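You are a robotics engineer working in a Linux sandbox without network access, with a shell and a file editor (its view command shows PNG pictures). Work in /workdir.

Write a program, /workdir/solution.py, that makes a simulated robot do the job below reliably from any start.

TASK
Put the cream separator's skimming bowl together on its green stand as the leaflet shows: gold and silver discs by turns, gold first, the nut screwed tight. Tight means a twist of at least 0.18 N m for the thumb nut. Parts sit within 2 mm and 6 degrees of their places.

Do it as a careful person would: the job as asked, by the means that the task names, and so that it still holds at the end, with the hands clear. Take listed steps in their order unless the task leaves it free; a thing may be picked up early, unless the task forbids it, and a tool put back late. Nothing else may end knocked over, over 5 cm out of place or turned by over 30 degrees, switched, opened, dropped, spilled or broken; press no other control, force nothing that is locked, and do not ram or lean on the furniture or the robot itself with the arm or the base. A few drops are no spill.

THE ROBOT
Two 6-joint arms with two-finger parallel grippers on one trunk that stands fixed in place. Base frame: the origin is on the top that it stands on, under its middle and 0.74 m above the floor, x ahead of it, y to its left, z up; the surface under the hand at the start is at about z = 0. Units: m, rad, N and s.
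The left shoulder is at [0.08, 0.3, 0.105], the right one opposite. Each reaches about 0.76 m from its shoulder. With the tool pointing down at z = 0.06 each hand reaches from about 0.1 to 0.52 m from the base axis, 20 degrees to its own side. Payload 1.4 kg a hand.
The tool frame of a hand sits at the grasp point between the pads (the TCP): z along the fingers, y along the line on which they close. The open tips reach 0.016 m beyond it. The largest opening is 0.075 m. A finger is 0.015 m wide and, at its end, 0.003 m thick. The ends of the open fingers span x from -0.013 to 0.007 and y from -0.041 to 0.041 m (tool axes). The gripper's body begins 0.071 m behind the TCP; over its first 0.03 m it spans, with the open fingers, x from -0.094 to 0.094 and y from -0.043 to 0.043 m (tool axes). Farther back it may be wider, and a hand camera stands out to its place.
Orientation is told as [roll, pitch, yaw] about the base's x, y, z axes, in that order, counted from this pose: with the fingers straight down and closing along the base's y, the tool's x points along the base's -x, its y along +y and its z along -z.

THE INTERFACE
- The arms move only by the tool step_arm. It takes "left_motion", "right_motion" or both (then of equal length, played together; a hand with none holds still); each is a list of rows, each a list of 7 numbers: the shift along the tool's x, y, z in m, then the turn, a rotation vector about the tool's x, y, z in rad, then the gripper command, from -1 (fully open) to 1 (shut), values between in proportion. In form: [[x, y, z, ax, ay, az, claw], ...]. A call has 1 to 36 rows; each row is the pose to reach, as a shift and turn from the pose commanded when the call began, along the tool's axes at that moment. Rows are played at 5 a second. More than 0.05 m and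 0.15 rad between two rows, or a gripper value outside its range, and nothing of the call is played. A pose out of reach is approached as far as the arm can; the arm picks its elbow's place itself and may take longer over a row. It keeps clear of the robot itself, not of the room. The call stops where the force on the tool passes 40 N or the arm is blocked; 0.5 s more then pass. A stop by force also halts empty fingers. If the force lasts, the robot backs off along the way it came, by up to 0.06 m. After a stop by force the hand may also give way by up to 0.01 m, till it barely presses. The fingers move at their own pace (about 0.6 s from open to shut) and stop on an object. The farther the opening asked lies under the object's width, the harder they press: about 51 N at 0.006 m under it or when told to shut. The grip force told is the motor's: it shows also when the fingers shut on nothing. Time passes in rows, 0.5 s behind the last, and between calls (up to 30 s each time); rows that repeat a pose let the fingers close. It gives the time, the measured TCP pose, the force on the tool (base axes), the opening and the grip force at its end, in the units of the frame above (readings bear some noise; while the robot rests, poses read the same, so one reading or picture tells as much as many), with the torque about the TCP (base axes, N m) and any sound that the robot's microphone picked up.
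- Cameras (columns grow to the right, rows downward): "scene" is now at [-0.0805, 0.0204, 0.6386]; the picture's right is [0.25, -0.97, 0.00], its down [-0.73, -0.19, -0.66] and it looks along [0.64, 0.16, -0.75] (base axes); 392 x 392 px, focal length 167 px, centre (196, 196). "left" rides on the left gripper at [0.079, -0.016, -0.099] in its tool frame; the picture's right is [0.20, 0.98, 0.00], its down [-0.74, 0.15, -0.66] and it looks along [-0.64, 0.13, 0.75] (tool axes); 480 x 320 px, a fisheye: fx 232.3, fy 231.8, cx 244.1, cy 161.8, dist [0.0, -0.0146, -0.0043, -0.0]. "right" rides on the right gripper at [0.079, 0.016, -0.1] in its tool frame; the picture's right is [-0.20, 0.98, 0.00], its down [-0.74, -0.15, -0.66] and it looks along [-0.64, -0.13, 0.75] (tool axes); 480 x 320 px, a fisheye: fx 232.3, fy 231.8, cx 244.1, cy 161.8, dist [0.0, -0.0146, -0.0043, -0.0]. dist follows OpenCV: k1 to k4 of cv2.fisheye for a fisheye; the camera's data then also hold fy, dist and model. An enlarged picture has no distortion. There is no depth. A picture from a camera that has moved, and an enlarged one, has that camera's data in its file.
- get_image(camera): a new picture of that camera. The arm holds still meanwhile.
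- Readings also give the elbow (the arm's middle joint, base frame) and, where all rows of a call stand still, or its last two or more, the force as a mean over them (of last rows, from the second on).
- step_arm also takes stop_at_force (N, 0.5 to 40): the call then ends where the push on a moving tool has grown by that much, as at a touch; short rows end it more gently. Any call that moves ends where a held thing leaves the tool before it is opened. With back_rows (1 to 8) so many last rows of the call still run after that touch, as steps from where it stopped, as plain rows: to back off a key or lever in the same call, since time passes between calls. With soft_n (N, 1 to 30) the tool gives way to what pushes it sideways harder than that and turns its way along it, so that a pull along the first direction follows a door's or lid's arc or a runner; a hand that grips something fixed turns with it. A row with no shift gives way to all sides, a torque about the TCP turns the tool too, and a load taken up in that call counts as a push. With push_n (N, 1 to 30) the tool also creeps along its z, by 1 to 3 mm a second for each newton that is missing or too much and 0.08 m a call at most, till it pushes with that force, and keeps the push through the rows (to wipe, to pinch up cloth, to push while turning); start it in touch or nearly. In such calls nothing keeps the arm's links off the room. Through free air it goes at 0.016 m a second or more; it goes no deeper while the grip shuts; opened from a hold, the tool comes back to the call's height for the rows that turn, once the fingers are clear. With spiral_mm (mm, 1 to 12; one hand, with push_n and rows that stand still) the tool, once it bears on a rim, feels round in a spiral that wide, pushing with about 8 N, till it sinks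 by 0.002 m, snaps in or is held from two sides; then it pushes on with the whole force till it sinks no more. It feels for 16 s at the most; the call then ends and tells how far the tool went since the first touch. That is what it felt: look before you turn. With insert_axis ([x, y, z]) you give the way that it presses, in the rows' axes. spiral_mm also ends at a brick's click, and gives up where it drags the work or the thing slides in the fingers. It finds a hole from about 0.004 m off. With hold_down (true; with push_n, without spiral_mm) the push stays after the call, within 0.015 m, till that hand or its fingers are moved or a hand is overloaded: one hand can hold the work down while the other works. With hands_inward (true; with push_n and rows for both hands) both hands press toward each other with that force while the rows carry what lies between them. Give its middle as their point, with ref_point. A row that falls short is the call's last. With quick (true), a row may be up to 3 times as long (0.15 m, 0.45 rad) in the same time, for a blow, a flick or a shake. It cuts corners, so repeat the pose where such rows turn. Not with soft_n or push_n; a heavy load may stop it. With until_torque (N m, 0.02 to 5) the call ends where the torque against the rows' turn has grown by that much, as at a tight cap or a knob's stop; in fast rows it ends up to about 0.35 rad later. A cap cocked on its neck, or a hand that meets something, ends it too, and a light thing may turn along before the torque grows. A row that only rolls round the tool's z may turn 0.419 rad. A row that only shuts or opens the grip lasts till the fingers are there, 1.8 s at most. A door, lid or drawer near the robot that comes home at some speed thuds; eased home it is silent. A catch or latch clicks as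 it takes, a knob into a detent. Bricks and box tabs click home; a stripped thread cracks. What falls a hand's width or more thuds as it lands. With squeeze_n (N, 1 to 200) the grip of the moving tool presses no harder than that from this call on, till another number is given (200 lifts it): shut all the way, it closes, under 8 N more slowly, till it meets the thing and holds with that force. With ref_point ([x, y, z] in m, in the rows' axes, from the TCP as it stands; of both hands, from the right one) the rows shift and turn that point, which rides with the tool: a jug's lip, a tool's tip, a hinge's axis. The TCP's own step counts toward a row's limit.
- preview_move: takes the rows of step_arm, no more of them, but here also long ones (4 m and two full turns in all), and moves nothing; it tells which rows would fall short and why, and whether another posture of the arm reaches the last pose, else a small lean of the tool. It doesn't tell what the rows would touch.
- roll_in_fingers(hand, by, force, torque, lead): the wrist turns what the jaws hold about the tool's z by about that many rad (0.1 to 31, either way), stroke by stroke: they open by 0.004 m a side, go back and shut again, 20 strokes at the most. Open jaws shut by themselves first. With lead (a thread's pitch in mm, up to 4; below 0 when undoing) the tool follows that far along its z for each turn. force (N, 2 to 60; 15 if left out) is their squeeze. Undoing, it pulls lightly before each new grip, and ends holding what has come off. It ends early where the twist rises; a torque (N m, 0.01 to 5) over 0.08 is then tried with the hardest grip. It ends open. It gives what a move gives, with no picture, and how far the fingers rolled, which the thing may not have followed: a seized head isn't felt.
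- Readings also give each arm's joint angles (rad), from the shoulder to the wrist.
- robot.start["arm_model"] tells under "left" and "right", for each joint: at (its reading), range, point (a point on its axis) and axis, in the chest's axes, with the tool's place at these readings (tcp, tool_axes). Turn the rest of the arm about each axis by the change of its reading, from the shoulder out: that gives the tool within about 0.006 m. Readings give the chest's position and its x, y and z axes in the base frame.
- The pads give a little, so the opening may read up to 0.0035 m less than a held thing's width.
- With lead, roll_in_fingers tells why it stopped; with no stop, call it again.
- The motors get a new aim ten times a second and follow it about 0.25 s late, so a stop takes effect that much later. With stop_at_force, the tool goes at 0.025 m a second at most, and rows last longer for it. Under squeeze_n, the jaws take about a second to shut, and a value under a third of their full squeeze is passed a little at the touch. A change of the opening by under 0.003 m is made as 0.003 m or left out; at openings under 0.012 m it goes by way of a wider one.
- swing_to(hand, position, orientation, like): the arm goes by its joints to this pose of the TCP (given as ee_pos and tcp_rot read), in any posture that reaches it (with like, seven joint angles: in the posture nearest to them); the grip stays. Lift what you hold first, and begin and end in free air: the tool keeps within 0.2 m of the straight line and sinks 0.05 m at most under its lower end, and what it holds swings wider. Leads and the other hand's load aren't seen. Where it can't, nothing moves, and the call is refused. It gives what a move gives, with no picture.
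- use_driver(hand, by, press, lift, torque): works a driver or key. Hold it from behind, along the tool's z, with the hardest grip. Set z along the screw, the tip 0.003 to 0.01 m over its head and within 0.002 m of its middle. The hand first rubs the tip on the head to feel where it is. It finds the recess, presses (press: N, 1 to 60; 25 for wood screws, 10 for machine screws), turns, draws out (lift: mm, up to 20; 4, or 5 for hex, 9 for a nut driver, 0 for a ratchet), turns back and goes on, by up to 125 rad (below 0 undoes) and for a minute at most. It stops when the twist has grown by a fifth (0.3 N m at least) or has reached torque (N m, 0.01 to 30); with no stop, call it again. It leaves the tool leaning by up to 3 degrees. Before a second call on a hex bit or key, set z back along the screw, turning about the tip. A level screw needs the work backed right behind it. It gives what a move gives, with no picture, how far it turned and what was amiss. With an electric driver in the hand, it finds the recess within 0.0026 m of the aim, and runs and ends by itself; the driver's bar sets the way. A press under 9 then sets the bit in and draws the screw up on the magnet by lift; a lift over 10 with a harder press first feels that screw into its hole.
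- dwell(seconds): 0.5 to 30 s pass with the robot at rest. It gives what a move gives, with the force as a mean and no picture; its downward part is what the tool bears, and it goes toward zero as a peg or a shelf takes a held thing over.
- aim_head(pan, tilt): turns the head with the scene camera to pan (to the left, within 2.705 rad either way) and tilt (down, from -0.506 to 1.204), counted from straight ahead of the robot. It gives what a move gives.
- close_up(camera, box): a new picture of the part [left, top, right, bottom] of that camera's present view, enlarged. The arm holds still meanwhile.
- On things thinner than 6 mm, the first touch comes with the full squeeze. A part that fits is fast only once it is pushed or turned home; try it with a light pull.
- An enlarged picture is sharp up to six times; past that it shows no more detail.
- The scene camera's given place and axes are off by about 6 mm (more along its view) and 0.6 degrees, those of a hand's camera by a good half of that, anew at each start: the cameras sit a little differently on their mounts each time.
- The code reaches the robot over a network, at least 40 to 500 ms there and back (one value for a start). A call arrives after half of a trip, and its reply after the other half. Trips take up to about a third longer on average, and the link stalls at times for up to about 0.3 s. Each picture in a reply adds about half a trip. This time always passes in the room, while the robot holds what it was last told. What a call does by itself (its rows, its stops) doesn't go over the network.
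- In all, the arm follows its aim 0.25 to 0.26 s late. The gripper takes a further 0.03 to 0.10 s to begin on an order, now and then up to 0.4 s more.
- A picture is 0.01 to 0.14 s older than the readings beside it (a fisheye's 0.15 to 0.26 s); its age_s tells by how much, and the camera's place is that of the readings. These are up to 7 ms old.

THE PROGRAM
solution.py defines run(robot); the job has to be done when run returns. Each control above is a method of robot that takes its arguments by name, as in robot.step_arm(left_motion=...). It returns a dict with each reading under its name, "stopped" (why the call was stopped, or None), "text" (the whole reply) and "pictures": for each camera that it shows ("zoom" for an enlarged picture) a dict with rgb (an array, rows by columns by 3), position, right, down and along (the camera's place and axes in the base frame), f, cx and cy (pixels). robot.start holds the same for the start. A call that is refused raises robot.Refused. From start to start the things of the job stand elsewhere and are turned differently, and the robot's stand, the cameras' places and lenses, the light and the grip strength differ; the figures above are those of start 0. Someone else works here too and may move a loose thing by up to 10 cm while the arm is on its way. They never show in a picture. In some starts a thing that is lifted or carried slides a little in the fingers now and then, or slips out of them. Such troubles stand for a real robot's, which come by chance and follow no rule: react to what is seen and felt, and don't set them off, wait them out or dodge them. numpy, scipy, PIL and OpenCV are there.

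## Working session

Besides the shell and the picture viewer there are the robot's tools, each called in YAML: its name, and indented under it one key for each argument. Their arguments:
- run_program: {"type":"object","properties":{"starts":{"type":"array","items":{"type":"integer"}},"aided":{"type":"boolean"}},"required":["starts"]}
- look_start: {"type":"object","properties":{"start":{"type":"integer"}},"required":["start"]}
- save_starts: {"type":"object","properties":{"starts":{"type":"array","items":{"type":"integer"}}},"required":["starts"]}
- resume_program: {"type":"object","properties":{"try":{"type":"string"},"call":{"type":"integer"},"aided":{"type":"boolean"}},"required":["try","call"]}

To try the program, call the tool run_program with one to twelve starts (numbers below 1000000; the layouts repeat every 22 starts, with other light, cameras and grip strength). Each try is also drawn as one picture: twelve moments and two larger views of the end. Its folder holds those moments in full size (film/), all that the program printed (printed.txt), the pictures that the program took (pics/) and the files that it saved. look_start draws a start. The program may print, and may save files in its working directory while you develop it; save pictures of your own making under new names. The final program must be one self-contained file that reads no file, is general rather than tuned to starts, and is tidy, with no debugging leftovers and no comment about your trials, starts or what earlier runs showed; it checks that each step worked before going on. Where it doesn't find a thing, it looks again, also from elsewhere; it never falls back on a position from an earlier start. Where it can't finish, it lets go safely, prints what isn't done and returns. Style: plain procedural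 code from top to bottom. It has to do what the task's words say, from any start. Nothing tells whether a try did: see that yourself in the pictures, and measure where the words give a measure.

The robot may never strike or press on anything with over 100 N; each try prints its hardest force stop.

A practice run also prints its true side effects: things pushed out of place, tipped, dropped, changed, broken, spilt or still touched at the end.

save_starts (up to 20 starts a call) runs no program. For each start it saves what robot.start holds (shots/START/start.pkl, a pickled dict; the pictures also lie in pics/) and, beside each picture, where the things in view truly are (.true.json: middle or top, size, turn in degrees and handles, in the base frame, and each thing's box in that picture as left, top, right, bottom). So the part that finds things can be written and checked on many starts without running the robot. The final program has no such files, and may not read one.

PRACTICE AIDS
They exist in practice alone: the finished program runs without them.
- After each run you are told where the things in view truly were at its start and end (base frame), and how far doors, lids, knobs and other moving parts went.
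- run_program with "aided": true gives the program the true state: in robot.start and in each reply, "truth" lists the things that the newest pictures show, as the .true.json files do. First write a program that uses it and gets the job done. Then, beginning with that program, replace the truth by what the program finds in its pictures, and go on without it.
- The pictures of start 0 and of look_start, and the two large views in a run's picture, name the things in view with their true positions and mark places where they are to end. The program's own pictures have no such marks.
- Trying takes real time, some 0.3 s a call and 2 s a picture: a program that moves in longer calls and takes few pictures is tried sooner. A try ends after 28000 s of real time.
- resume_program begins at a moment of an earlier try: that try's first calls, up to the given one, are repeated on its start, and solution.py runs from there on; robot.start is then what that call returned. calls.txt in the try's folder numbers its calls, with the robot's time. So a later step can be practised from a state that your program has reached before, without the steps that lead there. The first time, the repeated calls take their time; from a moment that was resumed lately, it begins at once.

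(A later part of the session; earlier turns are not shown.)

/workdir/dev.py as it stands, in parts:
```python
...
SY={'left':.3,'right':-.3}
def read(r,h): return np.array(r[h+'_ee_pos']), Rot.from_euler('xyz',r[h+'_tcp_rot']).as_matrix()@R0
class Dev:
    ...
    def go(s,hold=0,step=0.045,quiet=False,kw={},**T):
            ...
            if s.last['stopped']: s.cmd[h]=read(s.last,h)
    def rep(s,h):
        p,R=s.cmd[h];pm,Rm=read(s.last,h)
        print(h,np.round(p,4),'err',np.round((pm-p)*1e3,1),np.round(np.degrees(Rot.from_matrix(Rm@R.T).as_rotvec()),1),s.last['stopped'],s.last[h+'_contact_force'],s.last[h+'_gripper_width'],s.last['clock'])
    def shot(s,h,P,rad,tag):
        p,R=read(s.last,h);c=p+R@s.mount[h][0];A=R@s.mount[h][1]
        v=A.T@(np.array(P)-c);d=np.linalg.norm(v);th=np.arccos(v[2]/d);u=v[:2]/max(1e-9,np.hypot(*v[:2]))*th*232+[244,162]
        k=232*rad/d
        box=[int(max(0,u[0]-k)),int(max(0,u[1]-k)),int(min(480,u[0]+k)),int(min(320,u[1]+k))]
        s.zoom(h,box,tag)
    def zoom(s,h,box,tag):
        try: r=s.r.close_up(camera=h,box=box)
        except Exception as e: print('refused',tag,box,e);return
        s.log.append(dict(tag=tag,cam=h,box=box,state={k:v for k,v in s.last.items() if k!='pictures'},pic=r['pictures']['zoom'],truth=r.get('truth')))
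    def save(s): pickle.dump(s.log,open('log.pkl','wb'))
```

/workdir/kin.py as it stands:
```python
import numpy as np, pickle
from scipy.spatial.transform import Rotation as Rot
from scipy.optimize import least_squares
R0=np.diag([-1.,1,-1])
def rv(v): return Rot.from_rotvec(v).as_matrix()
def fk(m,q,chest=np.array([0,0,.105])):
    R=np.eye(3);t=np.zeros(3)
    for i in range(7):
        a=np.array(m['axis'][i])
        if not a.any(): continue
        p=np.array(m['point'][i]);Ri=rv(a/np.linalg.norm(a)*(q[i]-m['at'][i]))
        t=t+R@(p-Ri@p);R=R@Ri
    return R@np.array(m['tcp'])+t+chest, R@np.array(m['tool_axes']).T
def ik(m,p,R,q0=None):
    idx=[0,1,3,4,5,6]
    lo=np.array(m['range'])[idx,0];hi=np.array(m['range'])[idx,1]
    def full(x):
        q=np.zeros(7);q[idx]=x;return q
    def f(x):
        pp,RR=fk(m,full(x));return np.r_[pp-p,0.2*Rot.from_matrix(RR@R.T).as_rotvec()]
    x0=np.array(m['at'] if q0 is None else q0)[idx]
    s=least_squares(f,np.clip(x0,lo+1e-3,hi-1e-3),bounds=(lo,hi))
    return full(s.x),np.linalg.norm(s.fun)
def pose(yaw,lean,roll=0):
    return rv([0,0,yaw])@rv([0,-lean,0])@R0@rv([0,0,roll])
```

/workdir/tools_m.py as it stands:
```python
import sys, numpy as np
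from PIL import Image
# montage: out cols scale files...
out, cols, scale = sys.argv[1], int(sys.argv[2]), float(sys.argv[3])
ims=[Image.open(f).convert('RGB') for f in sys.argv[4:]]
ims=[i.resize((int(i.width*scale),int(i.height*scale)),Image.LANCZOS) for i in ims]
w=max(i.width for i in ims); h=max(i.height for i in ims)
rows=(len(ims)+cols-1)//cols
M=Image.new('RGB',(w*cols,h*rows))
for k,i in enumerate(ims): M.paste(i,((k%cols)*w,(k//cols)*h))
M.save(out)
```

run_program:
  starts: [0,2,3,7]
  aided: true

```text
start 0: the program ran to its end; ended at 27 s after 33 calls; force stops 0; side effects: none; picture: runs/005_start0/film.png
truly, at the start (base frame, m): bowl stand middle [0.441, 0.136, 0.061], turned -84.0 degrees; rubber ring middle [0.287, -0.114, 0.02], turned -90.0 degrees; distributor middle [0.39, -0.106, 0.037], turned -19.0 degrees; studded disc middle [0.231, 0.397, 0.016], turned -144.0 degrees; plain disc middle [0.346, 0.261, 0.016], turned 175.0 degrees; studded disc middle [0.446, 0.295, 0.026], turned -15.0 degrees; plain disc middle [0.247, 0.262, 0.015], turned 30.0 degrees; studded disc middle [0.222, -0.036, 0.012], turned -107.0 degrees; plain disc middle [0.453, 0.385, 0.026], turned 105.0 degrees; studded disc middle [0.364, 0.393, 0.026], turned 145.0 degrees; plain disc middle [0.377, -0.024, 0.026], turned -170.0 degrees; dividing disc middle [0.467, -0.024, 0.033], turned -90.0 degrees; bowl hood middle [0.474, -0.199, 0.042], turned 169.0 degrees; thumb nut middle [0.303, -0.196, 0.015], turned 149.0 degrees; disc board middle [0.36, 0.348, 0.019], turned -95.0 degrees; hood board middle [0.377, -0.11, 0.019], turned -90.0 degrees
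truly, at the end (base frame, m): bowl stand middle [0.441, 0.136, 0.061], turned -84.0 degrees; rubber ring middle [0.287, -0.114, 0.02], turned -90.0 degrees; distributor middle [0.39, -0.106, 0.037], turned -19.0 degrees; studded disc middle [0.231, 0.397, 0.016], turned -144.0 degrees; plain disc middle [0.346, 0.261, 0.016], turned 175.0 degrees; studded disc middle [0.446, 0.295, 0.026], turned -15.0 degrees; plain disc middle [0.247, 0.262, 0.015], turned 30.0 degrees; studded disc middle [0.222, -0.036, 0.012], turned -107.0 degrees; plain disc middle [0.453, 0.385, 0.026], turned 105.0 degrees; studded disc middle [0.364, 0.393, 0.026], turned 145.0 degrees; plain disc middle [0.377, -0.024, 0.026], turned -170.0 degrees; dividing disc middle [0.467, -0.024, 0.033], turned -90.0 degrees; bowl hood middle [0.474, -0.199, 0.042], turned 169.0 degrees; thumb nut middle [0.303, -0.196, 0.015], turned 149.0 degrees; hood board middle [0.377, -0.11, 0.019], turned -90.0 degrees; bowl leaflet middle [0.618, 0.14, 0.133], turned -90.0 degrees
left [0.24 0.5  0.2 ] err [ 1.8  2.5 -0.4] [0.6 0.2 0.6] None [-0.1, -0.6, -2.6] 0.0751 2.0
right [ 0.24 -0.5   0.2 ] err [ 0.8 -1.6 -2.2] [-0.4  0.5 -0.5] None [0.2, -0.3, -2.7] 0.0751 2.0
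left [0.24 0.5  0.2 ] err [ 0.7  1.9 -0.3] [0.3 0.1 0.5] None [-1.0, -1.4, -2.8] 0.0751 3.2
left [0.24 0.5  0.2 ] err [ 0.7  1.9 -0.3] [0.3 0.1 0.5] None [-0.7, -0.9, -3.2] 0.0751 4.4
left [0.24 0.5  0.2 ] err [ 0.8  1.9 -0.2] [0.3 0.1 0.5] None [-0.1, -0.8, -3.1] 0.0751 5.5
left [0.231 0.397 0.16 ] err [-2.3 -0.2 -0.7] [-0.2  0.5  0.7] None [1.7, 1.6, 2.0] 0.0751 11.5
right [ 0.377 -0.024  0.16 ] err [ 0.2 -5.8 -1.6] [ 0.7 -1.3 -2.1] None [-5.8, -5.1, -4.3] 0.0751 11.5
left [0.231 0.397 0.1  ] err [-3.3 -0.9  0.5] [-0.2  0.5  0.3] None [2.0, 3.0, 1.6] 0.0751 12.7
right [ 0.377 -0.024  0.1  ] err [ -5.  -10.2  -3.8] [-0.6  0.2 -1.9] None [5.1, 5.1, 1.7] 0.0751 12.7
left [0.364 0.393 0.1  ] err [ 0.7  0.  -1.7] [-0.3 -0.8 -0.2] None [-4.2, -0.8, -2.8] 0.0751 14.7
right [ 0.467 -0.024  0.1  ] err [ -1.  -10.1   0.6] [ 0.6 -0.7 -1.8] None [-6.8, -5.3, -1.9] 0.0751 14.7
left [0.453 0.385 0.1  ] err [ 1.8 -0.2  0.9] [-0.4 -0.6 -0.7] None [-5.0, -1.2, -1.4] 0.0751 17.5
right [ 0.222 -0.036  0.1  ] err [-4.6 -8.5 -3.1] [-0.6 -0.  -2.2] None [1.9, 4.1, 1.3] 0.0751 17.5
left [0.446 0.295 0.1  ] err [-2.4  1.4 -2.7] [0.4 0.6 0.6] None [5.6, 0.5, 2.2] 0.0751 20.4
right [ 0.39  -0.106  0.101] err [-5.  -7.9 -0.4] [ 0.7 -0.6 -0.7] None [-4.6, -2.7, -1.5] 0.0751 20.4
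left [0.247 0.262 0.1  ] err [ 2.3  1.5 -0.4] [ 0.2 -0.4  0.5] None [1.2, 0.0, 1.3] 0.0751 22.8
right [ 0.287 -0.114  0.1  ] err [-6.5 -9.6 -2.6] [-0.6  0.3 -2. ] None [3.9, 1.8, 1.7] 0.0751 22.8
left [0.346 0.261 0.1  ] err [ 0.1  1.4 -0.1] [-0.2 -0.2 -0.9] None [-4.5, -0.4, -3.2] 0.0751 24.7
right [ 0.303 -0.196  0.1  ] err [-4.9 -7.5  0.9] [ 0.4 -0.3 -0.6] None [4.3, 1.6, 0.9] 0.0751 24.7
left [0.441  0.136  0.1733] err [ 4.5 -4.4  1.9] [-0.6 -0.6 -0.7] None [-6.0, 2.5, -3.1] 0.0751 26.9
right [ 0.474 -0.199  0.11 ] err [ -6.5 -11.3  -0.3] [ 0.5 -0.7 -0.3] None [-4.9, -2.6, -1.5] 0.0751 26.9
real 113.26040577888489

start 2: the program ran to its end; ended at 25 s after 33 calls; force stops 0; side effects: none; picture: runs/005_start2/film.png
truly, at the start (base frame, m): bowl stand middle [0.403, 0.051, 0.061], turned 101.0 degrees; rubber ring middle [0.287, -0.214, 0.02], turned -90.0 degrees; distributor middle [0.382, -0.214, 0.037], turned -90.0 degrees; studded disc middle [0.249, 0.324, 0.016], turned 110.0 degrees; plain disc middle [0.376, 0.217, 0.026], turned -50.0 degrees; studded disc middle [0.466, 0.217, 0.026], turned -10.0 degrees; plain disc middle [0.286, 0.216, 0.026], turned 30.0 degrees; studded disc middle [0.224, -0.17, 0.013], turned -117.0 degrees; plain disc middle [0.465, 0.307, 0.026], turned 110.0 degrees; studded disc middle [0.375, 0.307, 0.026], turned 150.0 degrees; plain disc middle [0.377, -0.124, 0.026], turned -170.0 degrees; dividing disc middle [0.474, -0.077, 0.022], turned -159.0 degrees; bowl hood middle [0.48, -0.293, 0.042], turned 33.0 degrees; thumb nut middle [0.312, -0.273, 0.015], turned 91.0 degrees; disc board middle [0.375, 0.262, 0.019], turned -90.0 degrees; hood board middle [0.377, -0.21, 0.019],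 turned -90.0 degrees
truly, at the end (base frame, m): bowl stand middle [0.403, 0.051, 0.061], turned 101.0 degrees; rubber ring middle [0.287, -0.214, 0.02], turned -90.0 degrees; distributor middle [0.382, -0.214, 0.037], turned -90.0 degrees; studded disc middle [0.249, 0.324, 0.016], turned 110.0 degrees; plain disc middle [0.376, 0.217, 0.026], turned -50.0 degrees; studded disc middle [0.466, 0.217, 0.026], turned -10.0 degrees; plain disc middle [0.286, 0.216, 0.026], turned 30.0 degrees; studded disc middle [0.224, -0.17, 0.013], turned -117.0 degrees; plain disc middle [0.465, 0.307, 0.026], turned 110.0 degrees; studded disc middle [0.375, 0.307, 0.026], turned 150.0 degrees; plain disc middle [0.377, -0.124, 0.026], turned -170.0 degrees; dividing disc middle [0.474, -0.077, 0.022], turned -159.0 degrees; bowl hood middle [0.48, -0.293, 0.042], turned 33.0 degrees; thumb nut middle [0.312, -0.273, 0.015], turned 91.0 degrees; hood board middle [0.377, -0.21, 0.019], turned -90.0 degrees; bowl leaflet middle [0.618, 0.04, 0.133], turned -90.0 degrees
left [0.24 0.5  0.2 ] err [ 0.2  1.4 -0.6] [0.6 0.2 0.7] None [-1.0, -1.5, -1.8] 0.075 2.0
right [ 0.24 -0.5   0.2 ] err [ 3.3 -0.9 -0.7] [-0.5  0.2 -0.5] None [-0.2, 0.8, -2.7] 0.075 2.0
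left [0.24 0.5  0.2 ] err [-0.6  1.2  0.1] [0.3 0.2 0.5] None [-1.1, -1.2, -2.9] 0.075 3.1
left [0.24 0.5  0.2 ] err [-0.6  1.2  0.2] [0.3 0.2 0.5] None [-0.6, -1.2, -2.2] 0.075 4.3
left [0.24 0.5  0.2 ] err [-0.5  1.2  0.3] [0.3 0.2 0.5] None [-0.1, -1.3, -1.0] 0.075 5.4
left [0.249 0.324 0.16 ] err [-2.2 15.4  3.2] [-0.   0.8  5.5] None [1.6, 0.6, 1.8] 0.075 10.7
right [ 0.474 -0.077  0.16 ] err [-21.5 -45.5   3.9] [  0.7  -1.5 -10.7] None [-6.4, -2.6, -3.7] 0.075 10.7
left [0.249 0.324 0.1  ] err [-2.8 14.9  3.2] [-0.   0.9  5.2] None [2.6, -0.1, 1.2] 0.075 11.9
right [ 0.474 -0.077  0.1  ] err [-27.3 -46.6   0.4] [ -0.4   0.3 -10.3] None [7.0, 3.4, 0.9] 0.075 11.9
left [0.465 0.307 0.1  ] err [ 1.6 33.3  4. ] [-0.3 -0.7  4.3] None [-6.9, -0.5, -2.4] 0.075 14.3
right [ 0.377 -0.124  0.1  ] err [-33.9 -28.4   1. ] [-0.3  0.3 -9. ] None [5.0, 1.7, 1.2] 0.075 14.3
left [0.375 0.307 0.1  ] err [-1.7 26.8  3.6] [0.2 0.5 5.4] None [3.9, 0.5, 0.6] 0.075 16.3
right [ 0.224 -0.17   0.1  ] err [-35.6   0.6  -0.3] [ 0.6 -0.4 -8.8] None [1.4, 1.1, 1.3] 0.075 16.3
left [0.376 0.217 0.1  ] err [ 4.2 26.   4.5] [-0.2  1.   4.1] None [3.8, -1.0, 2.6] 0.075 18.2
right [ 0.287 -0.214  0.1  ] err [-47.3 -13.3   0.8] [ -0.1  -0.1 -10.3] None [-2.0, -1.1, -2.2] 0.075 18.2
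left [0.466 0.217 0.1  ] err [ 9.4 31.   4.9] [-0.4 -0.8  4. ] None [-5.1, 0.6, -1.9] 0.075 20.0
right [ 0.382 -0.214  0.101] err [-44.4 -29.2   2.8] [  0.1  -0.5 -10.5] None [-4.0, -0.3, -1.3] 0.075 20.0
left [0.286 0.216 0.1  ] err [ 4.1 20.   3.6] [0.5 0.5 5.6] None [3.1, -0.6, 1.0] 0.075 22.5
right [ 0.312 -0.273  0.1  ] err [-58.1 -15.6  -0.1] [ -0.2   0.3 -10.3] None [1.9, -0.2, 2.0] 0.075 22.5
left [0.403  0.051  0.1631] err [20.  28.   4.6] [-0.4 -0.4  4.3] None [-5.1, 3.5, -4.0] 0.075 24.8
right [ 0.48  -0.293  0.11 ] err [-58.9 -40.7   2.6] [ 0.5 -1.2 -9. ] None [-4.6, 1.5, -1.9] 0.075 24.8
real 107.36823582649231

start 3: the program ran to its end; ended at 30 s after 33 calls; force stops 0; side effects: none; picture: runs/005_start3/film.png
truly, at the start (base frame, m): bowl stand middle [0.42, 0.065, 0.061], turned -98.0 degrees; rubber ring middle [0.287, -0.214, 0.02], turned -90.0 degrees; distributor middle [0.286, -0.048, 0.029], turned -54.0 degrees; studded disc middle [0.243, 0.318, 0.016], turned -93.0 degrees; plain disc middle [0.377, 0.213, 0.026], turned -50.0 degrees; studded disc middle [0.467, 0.213, 0.026], turned -10.0 degrees; plain disc middle [0.287, 0.213, 0.026], turned 30.0 degrees; studded disc middle [0.221, -0.142, 0.012], turned 30.0 degrees; plain disc middle [0.504, 0.317, 0.016], turned 40.0 degrees; studded disc middle [0.377, 0.303, 0.026], turned 150.0 degrees; plain disc middle [0.377, -0.124, 0.026], turned -170.0 degrees; dividing disc middle [0.474, -0.187, 0.023], turned -86.0 degrees; bowl hood middle [0.493, -0.353, 0.038], turned 65.0 degrees; thumb nut middle [0.401, -0.29, 0.015], turned -1.0 degrees; disc board middle [0.377, 0.258, 0.019], turned -90.0 degrees; hood board middle [0.377, -0.21, 0.019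], turned -90.0 degrees
truly, at the end (base frame, m): bowl stand middle [0.42, 0.065, 0.061], turned -98.0 degrees; rubber ring middle [0.287, -0.214, 0.02], turned -90.0 degrees; distributor middle [0.286, -0.048, 0.029], turned -54.0 degrees; studded disc middle [0.243, 0.318, 0.016], turned -93.0 degrees; plain disc middle [0.377, 0.213, 0.026], turned -50.0 degrees; studded disc middle [0.467, 0.213, 0.026], turned -10.0 degrees; plain disc middle [0.287, 0.213, 0.026], turned 30.0 degrees; studded disc middle [0.221, -0.142, 0.012], turned 30.0 degrees; plain disc middle [0.504, 0.317, 0.016], turned 40.0 degrees; studded disc middle [0.377, 0.303, 0.026], turned 150.0 degrees; plain disc middle [0.377, -0.124, 0.026], turned -170.0 degrees; dividing disc middle [0.474, -0.187, 0.023], turned -86.0 degrees; bowl hood middle [0.493, -0.353, 0.038], turned 65.0 degrees; thumb nut middle [0.401, -0.29, 0.015], turned -1.0 degrees; bowl leaflet middle [0.618, 0.04, 0.133], turned -90.0 degrees; hood board middle [0.377, -0.21, 0.019], turned -90.0 degrees
left [0.24 0.5  0.2 ] err [ 1.1  0.6 -2.8] [0.7 0.3 0.4] None [-0.2, 0.9, -1.8] 0.0749 2.0
right [ 0.24 -0.5   0.2 ] err [ 0.3 -2.6 -0.4] [-0.7  0.2 -0.8] None [-2.0, 2.1, -3.0] 0.0749 2.0
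left [0.24 0.5  0.2 ] err [ 0.7  0.6 -2.6] [0.4 0.1 0.6] None [1.1, 0.2, -2.3] 0.0749 3.2
left [0.24 0.5  0.2 ] err [ 0.7  0.6 -2.5] [ 0.4 -0.   0.6] None [-0.5, 0.0, -2.6] 0.0749 4.4
left [0.24 0.5  0.2 ] err [ 0.8  0.6 -2.4] [ 0.4 -0.   0.6] None [1.2, -0.2, -1.6] 0.0749 5.6
left [0.243 0.318 0.16 ] err [-1.6 -1.   0.8] [-0.4  0.5 -0.9] None [2.2, 1.0, 2.4] 0.0749 12.0
right [ 0.286 -0.048  0.16 ] err [1.5 0.8 0.3] [ 0.7 -0.7 -1.4] None [-3.1, -3.3, -3.0] 0.0749 12.0
left [0.243 0.318 0.1  ] err [-1.9 -1.2  0.4] [-0.4  0.7 -0.5] None [3.0, 1.6, 2.3] 0.0749 13.4
right [ 0.286 -0.048  0.1  ] err [-2.1 -2.4 -0.4] [-0.7  0.3 -0.8] None [2.3, 3.3, 1.7] 0.0749 13.4
left [0.504 0.317 0.1  ] err [0.3 1.7 0.6] [ 0.3 -0.5  0.9] None [-5.6, 1.5, -2.3] 0.0749 16.1
right [ 0.377 -0.124  0.1  ] err [ 0.9 -0.5  0.5] [ 0.1 -0.4 -0.6] None [-4.2, -3.4, -1.9] 0.0749 16.1
left [0.377 0.303 0.1  ] err [-2.2 -0.6 -1.5] [-0.1  0.9 -0.9] None [3.1, 1.6, 0.9] 0.0749 18.4
right [ 0.221 -0.142  0.1  ] err [-1.4 -0.7  0. ] [-0.1  0.5  1.3] None [2.7, 1.8, 1.5] 0.0749 18.4
left [0.377 0.213 0.1  ] err [1.3 1.3 0. ] [ 0.5 -0.5 -0.5] None [-5.3, 1.5, -1.5] 0.0749 21.1
right [ 0.474 -0.187  0.1  ] err [-0.4 -1.5  0.5] [-0.3  0.  -0.8] None [-5.7, -0.3, -1.4] 0.0749 21.1
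left [0.467 0.213 0.1  ] err [-3.8  0.4 -0.3] [0.2 0.7 0.7] None [-5.2, 1.0, -1.3] 0.0749 23.7
right [ 0.287 -0.214  0.1  ] err [ 2.6  0.  -0.3] [ 0.4 -0.1  0.7] None [4.7, -0.2, 0.6] 0.0749 23.7
left [0.287 0.213 0.1  ] err [ 1.7 -1.6 -0.2] [-0.3 -0.1 -0.8] None [3.5, 0.4, 1.6] 0.0749 26.3
right [ 0.401 -0.29   0.1  ] err [-2.9 -0.5  0. ] [-0.2  0.8 -0.7] None [-4.5, 0.8, -1.8] 0.0749 26.3
left [0.42   0.065  0.1586] err [ 2.1 -1.5  0.7] [-0.4 -0.8  0.7] None [-6.1, 4.4, -3.7] 0.0749 28.9
right [ 0.493 -0.353  0.113] err [0.1 0.6 1.4] [ 0.  -0.4  0.9] None [-6.2, 0.6, -1.6] 0.0749 28.9
real 120.55045127868652

start 7: the program ran to its end; ended at 23 s after 33 calls; force stops 0; side effects: none; picture: runs/005_start7/film.png
truly, at the start (base frame, m): bowl stand middle [0.422, 0.079, 0.061], turned -103.0 degrees; rubber ring middle [0.265, -0.175, 0.02], turned -89.0 degrees; distributor middle [0.462, -0.174, 0.037], turned -109.0 degrees; studded disc middle [0.225, 0.363, 0.014], turned -128.0 degrees; plain disc middle [0.368, 0.258, 0.026], turned -46.0 degrees; studded disc middle [0.458, 0.264, 0.026], turned -6.0 degrees; plain disc middle [0.284, 0.188, 0.012], turned 26.0 degrees; studded disc middle [0.22, -0.029, 0.012], turned -147.0 degrees; plain disc middle [0.452, 0.354, 0.026], turned 114.0 degrees; studded disc middle [0.362, 0.348, 0.026], turned 154.0 degrees; plain disc middle [0.319, -0.122, 0.016], turned -43.0 degrees; dividing disc middle [0.444, -0.083, 0.033], turned -89.0 degrees; bowl hood middle [0.241, -0.271, 0.042], turned 15.0 degrees; thumb nut middle [0.356, -0.243, 0.015], turned 132.0 degrees; disc board middle [0.365, 0.303, 0.019], turned -86.0 degrees; hood board middle [0.355, -0.17, 0.019], turned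 -89.0 degrees
truly, at the end (base frame, m): bowl stand middle [0.422, 0.079, 0.061], turned -103.0 degrees; rubber ring middle [0.265, -0.175, 0.02], turned -89.0 degrees; distributor middle [0.462, -0.174, 0.037], turned -109.0 degrees; studded disc middle [0.225, 0.363, 0.014], turned -128.0 degrees; plain disc middle [0.368, 0.258, 0.026], turned -46.0 degrees; studded disc middle [0.458, 0.264, 0.026], turned -6.0 degrees; plain disc middle [0.284, 0.188, 0.012], turned 26.0 degrees; studded disc middle [0.22, -0.029, 0.012], turned -147.0 degrees; plain disc middle [0.452, 0.354, 0.026], turned 114.0 degrees; studded disc middle [0.362, 0.348, 0.026], turned 154.0 degrees; plain disc middle [0.319, -0.122, 0.016], turned -43.0 degrees; dividing disc middle [0.444, -0.083, 0.033], turned -89.0 degrees; bowl hood middle [0.241, -0.271, 0.042], turned 15.0 degrees; thumb nut middle [0.356, -0.243, 0.015], turned 132.0 degrees; hood board middle [0.355, -0.17, 0.019], turned -89.0 degrees; bowl leaflet middle [0.626, 0.125, 0.133], turned -91.0 degrees
left [0.24 0.5  0.2 ] err [ 1.8 -0.5 -0.8] [0.6 0.4 0.7] None [-0.8, -0.9, -1.7] 0.0749 2.0
right [ 0.24 -0.5   0.2 ] err [ 0.2 -0.9 -1.6] [-0.4  0.3 -0.5] None [0.0, 0.8, -2.8] 0.0749 2.0
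left [0.24 0.5  0.2 ] err [ 0.8 -0.7 -0.1] [0.4 0.3 0.5] None [-0.2, -1.2, -2.8] 0.0749 3.0
left [0.24 0.5  0.2 ] err [ 0.9 -0.7  0. ] [0.4 0.3 0.5] None [-0.3, -0.5, -1.9] 0.0749 4.1
left [0.24 0.5  0.2 ] err [ 0.9 -0.6  0.1] [0.4 0.3 0.5] None [-1.1, -0.7, -1.7] 0.0749 5.2
left [0.225 0.363 0.16 ] err [-1.6 -2.5 -1.3] [-0.8  0.4 -0.4] None [2.1, 2.0, 3.1] 0.0749 10.2
right [ 0.22  -0.029  0.16 ] err [-1.1  0.3 -1. ] [-0.2 -0.  -1. ] None [-2.8, -4.0, -2.7] 0.0749 10.2
left [0.225 0.363 0.1  ] err [-4.1 -0.7 -0.6] [-0.6  0.3  0.1] None [1.1, 0.5, 2.0] 0.0749 11.4
right [ 0.22  -0.029  0.1  ] err [-2.7 -1.  -0.6] [-0.8  0.1 -0.4] None [2.0, 3.4, 0.4] 0.0749 11.4
left [0.452 0.354 0.1  ] err [-5.1 -1.  -2.9] [0.1 0.3 0.8] None [-4.5, -0.8, -1.2] 0.0749 13.6
right [ 0.444 -0.083  0.1  ] err [ 1.2 -3.1 -1.4] [-0.1 -0.6  0.2] None [-6.2, -3.1, -2.5] 0.0749 13.6
left [0.362 0.348 0.1  ] err [-0.4  0.1 -0.6] [-0.5 -0.4 -0.7] None [4.5, 0.7, 0.9] 0.0749 15.2
right [ 0.319 -0.122  0.1  ] err [4.  0.2 0.4] [-0.1 -0.2 -0.7] None [3.4, 2.6, 1.6] 0.0749 15.2
left [0.458 0.264 0.1  ] err [-6.1 -2.  -0.7] [-0.2  0.9 -0.6] None [-3.9, 0.2, -2.1] 0.0749 17.0
right [ 0.462 -0.174  0.101] err [-0.2  0.5 -0.3] [ 0.4 -0.8  0.6] None [-6.3, -1.5, -1.1] 0.0749 17.0
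left [0.368 0.258 0.1  ] err [ 1.8  2.2 -0.4] [ 0.3 -0.2  0.8] None [1.2, 0.1, 0.7] 0.0749 19.0
right [ 0.265 -0.175  0.1  ] err [-1.7 -1.4 -3.1] [-0.2  0.7 -0.3] None [1.9, 1.3, 1.2] 0.0749 19.0
left [0.284 0.188 0.1  ] err [2.8 0.1 1. ] [-0.5 -0.4 -0.4] None [2.1, -1.1, 1.1] 0.0749 20.6
right [ 0.356 -0.243  0.1  ] err [ 2.8  2.8 -0.3] [ 0.3 -0.5  0.6] None [-3.6, -0.5, -0.8] 0.0749 20.6
left [0.422  0.079  0.1686] err [1.4 0.  2.2] [-1.  -0.8 -0.7] None [-6.1, 4.1, -3.0] 0.0749 22.7
right [ 0.241 -0.271  0.11 ] err [1.4 1.  1.3] [-0.1 -0.3 -0.5] None [1.5, 1.4, 1.4] 0.0749 22.7
real 97.1844596862793
```

```bash
cd /workdir
python3 tools_m.py tmp/a.png 5 0.82 runs/005_start3/pics/0*_zoom.png
```

```text
(no output)
```

View /workdir/tmp/a.png

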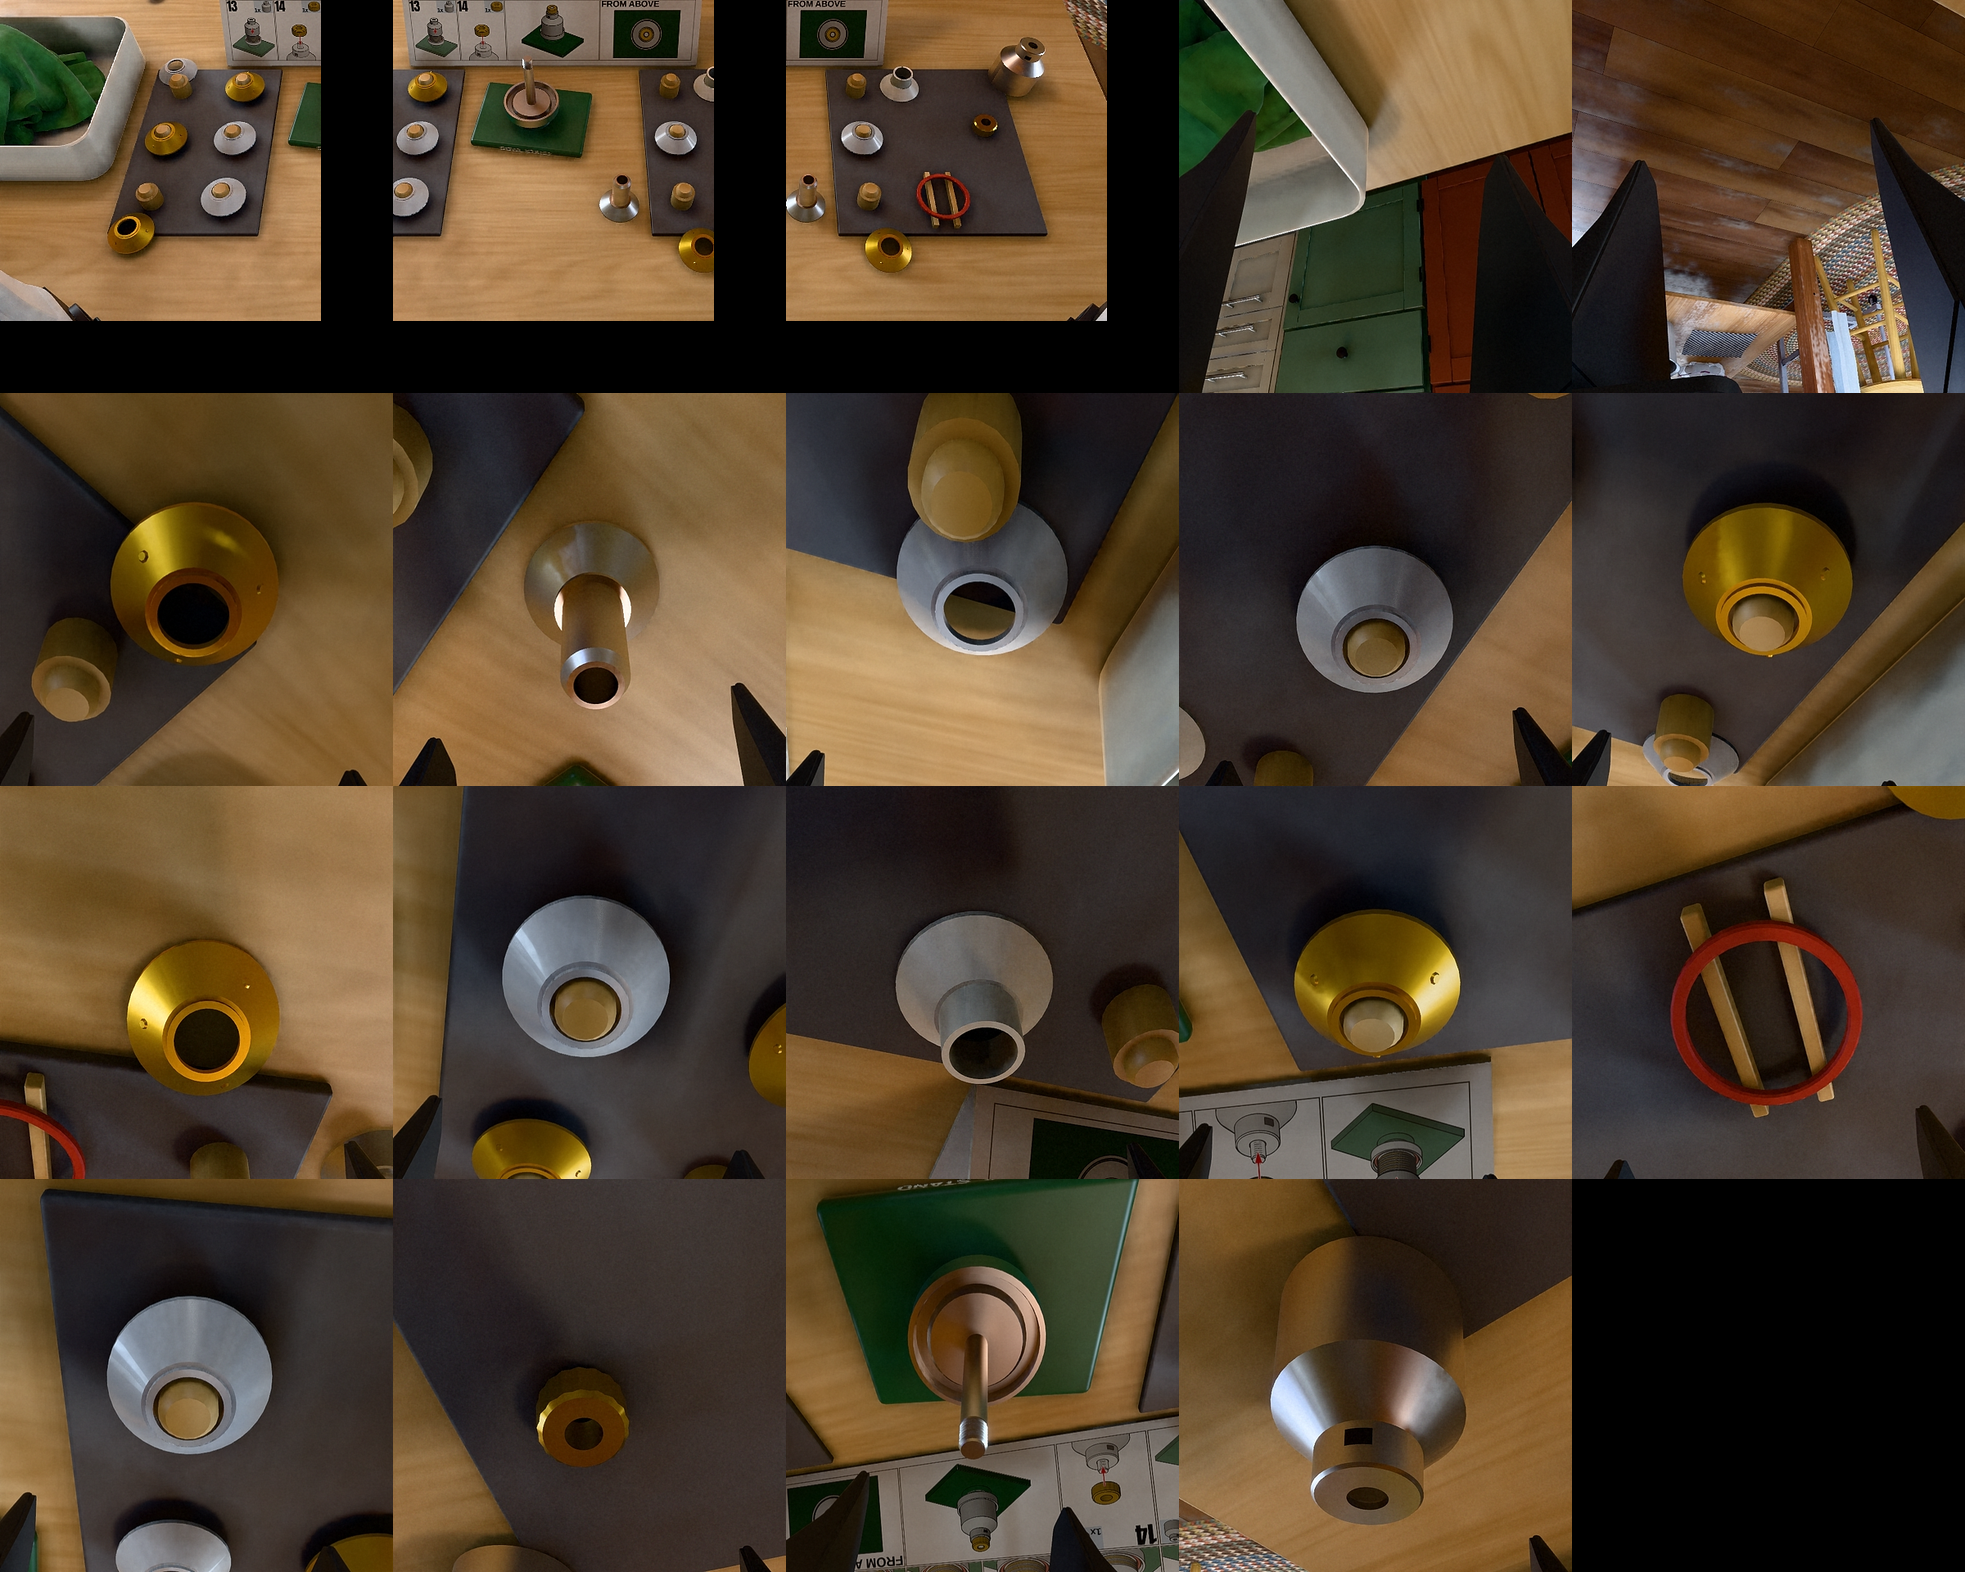

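```bash
cd /workdir; python3 - <<'E'
import pickle,numpy as np
from kin import *
for s in (0,1,5):
  d=pickle.load(open(f'shots/{s}/start.pkl','rb'))
  for h in('left','right'):
    m=d['arm_model'][h];P=np.array(m['point']);A=np.array(m['axis']);at=m['at']
    u=P[3]-P[1];f=P[4]-P[3];T=np.array(m['tool_axes']).T
    # wrist point
    a,b=A[5],A[6];M=np.c_[a,-b];t=np.linalg.lstsq(M,P[6]-P[5],rcond=None)[0];W=P[5]+a*t[0]
    w=W-P[4]
    print(h,'L1 %.4f a1-q2 %.4f L2 %.4f off %.4f L3 %.4f off5 %.4f'%(np.hypot(u[0],u[2]),np.arctan2(u[0],u[2])-at[1],np.hypot(f[0],f[2]),np.arctan2(f[0],f[2])-at[1]-at[3],np.linalg.norm(w),np.arctan2(w[0],w[2])-at[1]-at[3]-at[4]),T.T@(W-m['tcp']),P[0],P[1],np.round(w,4))
E
```

```text
left L1 0.2640 a1-q2 0.0002 L2 0.2522 off -0.2401 L3 0.0740 off5 0.0013 [-4.39402928e-02 -2.65554047e-05 -1.66305581e-01] [ 0.06    0.3    -0.0409] [0.08   0.2999 0.    ] [ 0.0004  0.0001 -0.074 ]
right L1 0.2640 a1-q2 -0.0000 L2 0.2522 off -0.2403 L3 0.0740 off5 0.0003 [-4.39600036e-02  3.40311102e-05 -1.66354098e-01] [ 0.06   -0.3    -0.0409] [ 0.08   -0.2999  0.    ] [ 0.0005 -0.     -0.074 ]
left L1 0.2640 a1-q2 -0.0000 L2 0.2523 off -0.2404 L3 0.0740 off5 0.0005 [-4.39903505e-02 -2.66575777e-05 -1.66372534e-01] [ 0.06    0.3    -0.0409] [0.08   0.2999 0.    ] [ 0.0005  0.0001 -0.074 ]
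right L1 0.2641 a1-q2 -0.0001 L2 0.2522 off -0.2399 L3 0.0740 off5 -0.0011 [-4.40949284e-02  6.18267016e-05 -1.66274983e-01] [ 0.06   -0.3    -0.0409] [ 0.08   -0.2999  0.    ] [ 0.0006  0.     -0.074 ]
left L1 0.2640 a1-q2 0.0002 L2 0.2522 off -0.2399 L3 0.0740 off5 -0.0000 [-4.40367052e-02 -5.35544182e-05 -1.66303620e-01] [ 0.06    0.3    -0.0409] [0.08   0.2999 0.    ] [ 0.0005  0.     -0.074 ]
right L1 0.2641 a1-q2 -0.0001 L2 0.2522 off -0.2402 L3 0.0740 off5 -0.0002 [-4.40402675e-02  9.05476849e-05 -1.66302372e-01] [ 0.06   -0.3    -0.0409] [ 0.08   -0.2999  0.    ] [ 0.0005  0.     -0.074 ]
```

```bash
cd /workdir; cat >> kin.py <<'E'

SIDE={'left':1,'right':-1}
WR=np.array([-.044,0,-.1663])
LO=np.array([-2.5,-1.536,.035,-1.536,-1.536,-2.059]);HI=np.array([2.5,2.059,3.054,1.536,1.536,2.059])
def aik(h,p,R):
    W=p+R@WR-[.06,.3*SIDE[h],.105]
    az=np.arctan2(W[1],W[0]);Q=rv([0,0,-az])@R
    psi=np.arctan2(Q[0,2],Q[2,2])%(2*np.pi)
    r=np.hypot(W[0],W[1])-.074*np.sin(psi)-.02;z=W[2]-.074*np.cos(psi)
    c=(r*r+z*z-.264**2-.2522**2)/(2*.264*.2522)
    if abs(c)>1: return None
    e=np.arccos(c);a=np.arctan2(r,z)-np.arctan2(.2522*np.sin(e),.264+.2522*c)
    return np.array([az,a,e+.24,psi-a-e-.24,-np.arcsin(Q[1,2]),np.arctan2(Q[1,0],Q[1,1])])
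def afk(h,q):
    az,a,e,w,s,ro=q;psi=a+e+w;f=a+e-.24
    r=.02+.264*np.sin(a)+.2522*np.sin(f)+.074*np.sin(psi);z=.264*np.cos(a)+.2522*np.cos(f)+.074*np.cos(psi)
    R=rv([0,0,az])@rv([0,psi,0])@rv([s,0,0])@rv([0,0,ro])
    return np.array([.06+r*np.cos(az),.3*SIDE[h]+r*np.sin(az),.105+z])-R@WR,R
def ok(h,p,R,m=.03):
    q=aik(h,np.array(p),R);return q is not None and np.all(q>LO+m) and np.all(q<HI-m) and q[2]>.45
E
python3 - <<'E'
import re
s=open('dev.py').read()
a=s.index('    def go(');b=s.index('    def rep(')
s=s[:a]+'''    def go(s,hold=0,step=0.045,quiet=True,kw={},**T):
        n=1;D={}
        for h,(p,R) in T.items():
            if not ok(h,p,R,0): print('unreachable',h,p)
            pm,Rm=read(s.last,h)
            if np.linalg.norm(pm-s.cmd[h][0])>.008: s.cmd[h]=pm,Rm
            p0,Rc=s.cmd[h];D[h]=aik(h,p0,Rc),aik(h,np.array(p),R)
        while True:
            a={};good=True
            for h,(q0,q1) in D.items():
                p0,Rc=s.cmd[h];P=[afk(h,q0+(q1-q0)*k/n) for k in range(n+1)]
                for (pa,Ra),(pb,Rb) in zip(P,P[1:]):
                    if np.linalg.norm(pa-pb)>step or Rot.from_matrix(Ra.T@Rb).magnitude()>.135: good=False
                a[h+'_motion']=[[*(Rc.T@(p-p0)),*Rot.from_matrix(Rc.T@R).as_rotvec(),s.claw[h]] for p,R in P[1:]+[P[-1]]*hold]
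            if good: break
            n+=1
        s.last=s.r.step_arm(**a,**kw)
        for h,(p,R) in T.items():
            s.cmd[h]=(np.array(p),R)
            if not quiet or s.last['stopped']: s.rep(h)
            if s.last['stopped']: s.cmd[h]=read(s.last,h)
'''+s[b:]
s=s.replace("k=232*rad/d","k=max(232*rad/d,20)")
open('dev.py','w').write(s)
from kin import *
d=pickle.load(open('runs/004_start1/log.pkl','rb'))[0][2]
import dev
for h in SIDE: print(aik(h,*dev.read(d,h)),d[h+'_joint angles'],afk(h,aik(h,*dev.read(d,h)))[0],d[h+'_ee_pos'])
E
cat > solution.py <<'E'
import sys; sys.path.insert(0,'/workdir')
from dev import *
def run(robot):
    D=Dev(robot)
    def side(h,c,back,z,lean,dyaw=0):
        yaw=np.arctan2(c[1]-SY[h],c[0]-.06)+dyaw
        return np.array([c[0]-back*np.cos(yaw),c[1]-back*np.sin(yaw),z]),pose(yaw,lean)
    def up(t): return t[0]+[0,0,.09],t[1]
    st=[.403,.051];hood=[.48,-.293];dist=[.382,-.214];nut=[.312,-.273];div=[.474,-.077];disc=[.286,.216];ring=[.287,-.214];gd=[.249,.324]
    a=side('left',st,.06,.125,.7);b=side('right',hood,.065,.085,.6)
    D.go(left=up(a),right=up(b));D.go(left=a,right=b,hold=1)
    D.shot('left',[*st,.11],.022,'spindle');D.shot('left',[*st,.04],.045,'bowl');D.shot('left',[*st,.07],.075,'stand')
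    D.shot('right',[*hood,.042],.05,'bowl hood');D.shot('right',[*hood,.065],.028,'hood top');D.shot('right',[*dist,.037],.04,'distributor')
    a=side('left',st,.075,.075,.65,-.3);b=side('right',nut,.04,.06,.6)
    D.go(right=(up(b)[0],b[1]));D.go(left=a,right=b,hold=1)
    D.shot('left',[*st,.035],.045,'bowl');D.shot('left',[*st,.06],.075,'stand')
    D.shot('right',[*nut,.015],.025,'thumb nut');D.shot('right',[*dist,.037],.04,'distributor');D.shot('right',[*hood,.042],.05,'bowl hood')
    a=side('left',disc,.055,.06,.6,-.1);b=side('right',ring,.03,.065,.6,.2)
    D.go(left=(D.cmd['left'][0]+[-.03,0,.05],D.cmd['left'][1]),right=b);D.go(left=(a[0]+[0,0,.05],a[1]));D.go(left=a,hold=1)
    D.shot('left',[*disc,.026],.035,'plain disc');D.shot('left',[.376,.217,.026],.035,'plain disc')
    D.shot('right',[*ring,.02],.04,'rubber ring');D.shot('right',[*dist,.037],.04,'distributor');D.shot('right',[*dist,.06],.018,'dist top')
    a=side('left',gd,.045,.055,.6);b=side('right',div,.05,.085,.65)
    D.go(left=a,right=(D.cmd['right'][0]+[0,0,.07],D.cmd['right'][1]));D.go(right=(b[0]+[0,0,.05],b[1]));D.go(right=b,hold=1)
    D.shot('left',[*gd,.016],.035,'studded disc');D.shot('right',[*div,.022],.035,'dividing disc')
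    # fingers of the left hand seen by the right camera
    D.go(left=([.2,.25,.17],pose(0,.3)),right=([.33,-.15,.17],pose(.5,.5)))
    for yl in(-1.57,-.3):
        L=np.array([.27,.03,.13])
        D.go(left=(L,pose(yl,0)),right=([.25,-.085,.12],pose(1.35,.7)),hold=1)
        D.shot('right',L+[0,0,.04],.085,'lf');D.shot('right',L,.05,'lf')
        D.zoom('left',[150,90,215,155],'tipL');D.zoom('left',[285,110,350,175],'tipR')
    D.claw['left']=1;D.go(left=D.cmd['left'],hold=3)
    D.shot('right',L,.03,'lf');D.zoom('left',[200,100,290,190],'shut')
    D.save()
E
```

```text
[-0.69731645  0.3173019   1.27794501  1.2025069  -0.0118505  -0.01912736] [0.696, 0.318, 0.0, 1.278, 1.203, 1.581, 0.019] [0.3584 0.0515 0.1687] [0.3584, 0.0515, 0.1687]
[ 3.72764713e-04  6.12771828e-02  1.58820021e+00  1.48709168e+00
 -6.98309646e-03  3.37280479e-03] [0.0, 0.061, 0.0, 1.588, 1.487, 1.564, 0.005] [ 0.3023 -0.2986  0.1685] [0.3023, -0.2986, 0.1685]
```

run_program:
  starts: [2]

```text
start 2: the program ran to its end; ended at 28 s after 42 calls; force stops 0; side effects: none; picture: runs/006_start2/film.png
truly, at the start (base frame, m): bowl stand middle [0.403, 0.051, 0.061], turned 101.0 degrees; rubber ring middle [0.287, -0.214, 0.02], turned -90.0 degrees; distributor middle [0.382, -0.214, 0.037], turned -90.0 degrees; studded disc middle [0.249, 0.324, 0.016], turned 110.0 degrees; plain disc middle [0.376, 0.217, 0.026], turned -50.0 degrees; studded disc middle [0.466, 0.217, 0.026], turned -10.0 degrees; plain disc middle [0.286, 0.216, 0.026], turned 30.0 degrees; studded disc middle [0.224, -0.17, 0.013], turned -117.0 degrees; plain disc middle [0.465, 0.307, 0.026], turned 110.0 degrees; studded disc middle [0.375, 0.307, 0.026], turned 150.0 degrees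; plain disc middle [0.377, -0.124, 0.026], turned -170.0 degrees; dividing disc middle [0.474, -0.077, 0.022], turned -159.0 degrees; bowl hood middle [0.48, -0.293, 0.042], turned 33.0 degrees; thumb nut middle [0.312, -0.273, 0.015], turned 91.0 degrees; disc board middle [0.375, 0.262, 0.019], turned -90.0 degrees; hood board middle [0.377, -0.21, 0.019], turned -90.0 degrees
truly, at the end (base frame, m): bowl stand middle [0.403, 0.051, 0.061], turned 101.0 degrees; rubber ring middle [0.287, -0.214, 0.02], turned -90.0 degrees; distributor middle [0.382, -0.214, 0.037], turned -90.0 degrees; studded disc middle [0.249, 0.324, 0.016], turned 110.0 degrees; plain disc middle [0.376, 0.217, 0.026], turned -50.0 degrees; studded disc middle [0.466, 0.217, 0.026], turned -10.0 degrees; plain disc middle [0.286, 0.216, 0.026], turned 30.0 degrees; studded disc middle [0.224, -0.17, 0.013], turned -117.0 degrees; plain disc middle [0.465, 0.307, 0.026], turned 110.0 degrees; studded disc middle [0.375, 0.307, 0.026], turned 150.0 degrees; plain disc middle [0.377, -0.124, 0.026], turned -170.0 degrees; dividing disc middle [0.474, -0.077, 0.022], turned -159.0 degrees; hood board middle [0.377, -0.21, 0.019], turned -90.0 degrees; disc board middle [0.375, 0.262, 0.019], turned -90.0 degrees; bowl leaflet middle [0.618, 0.04, 0.133], turned -90.0 degrees
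```

```bash
cd /workdir; ls runs/006_start2/pics/*zoom.png | xargs -n1 basename | tr '\n' ' '; python3 tools_m.py tmp/a.png 5 0.83 $(ls runs/006_start2/pics/0*_zoom.png | head -20); python3 tools_m.py tmp/b.png 4 0.9 $(ls runs/006_start2/pics/0*_zoom.png | tail -8)
```

```text
003_zoom.png 004_zoom.png 005_zoom.png 006_zoom.png 007_zoom.png 008_zoom.png 012_zoom.png 013_zoom.png 014_zoom.png 015_zoom.png 016_zoom.png 021_zoom.png 022_zoom.png 023_zoom.png 024_zoom.png 025_zoom.png 029_zoom.png 031_zoom.png 034_zoom.png 036_zoom.png 037_zoom.png 038_zoom.png 040_zoom.png 041_zoom.png 042_zoom.png 043_zoom.png 046_zoom.png 047_zoom.png 
```

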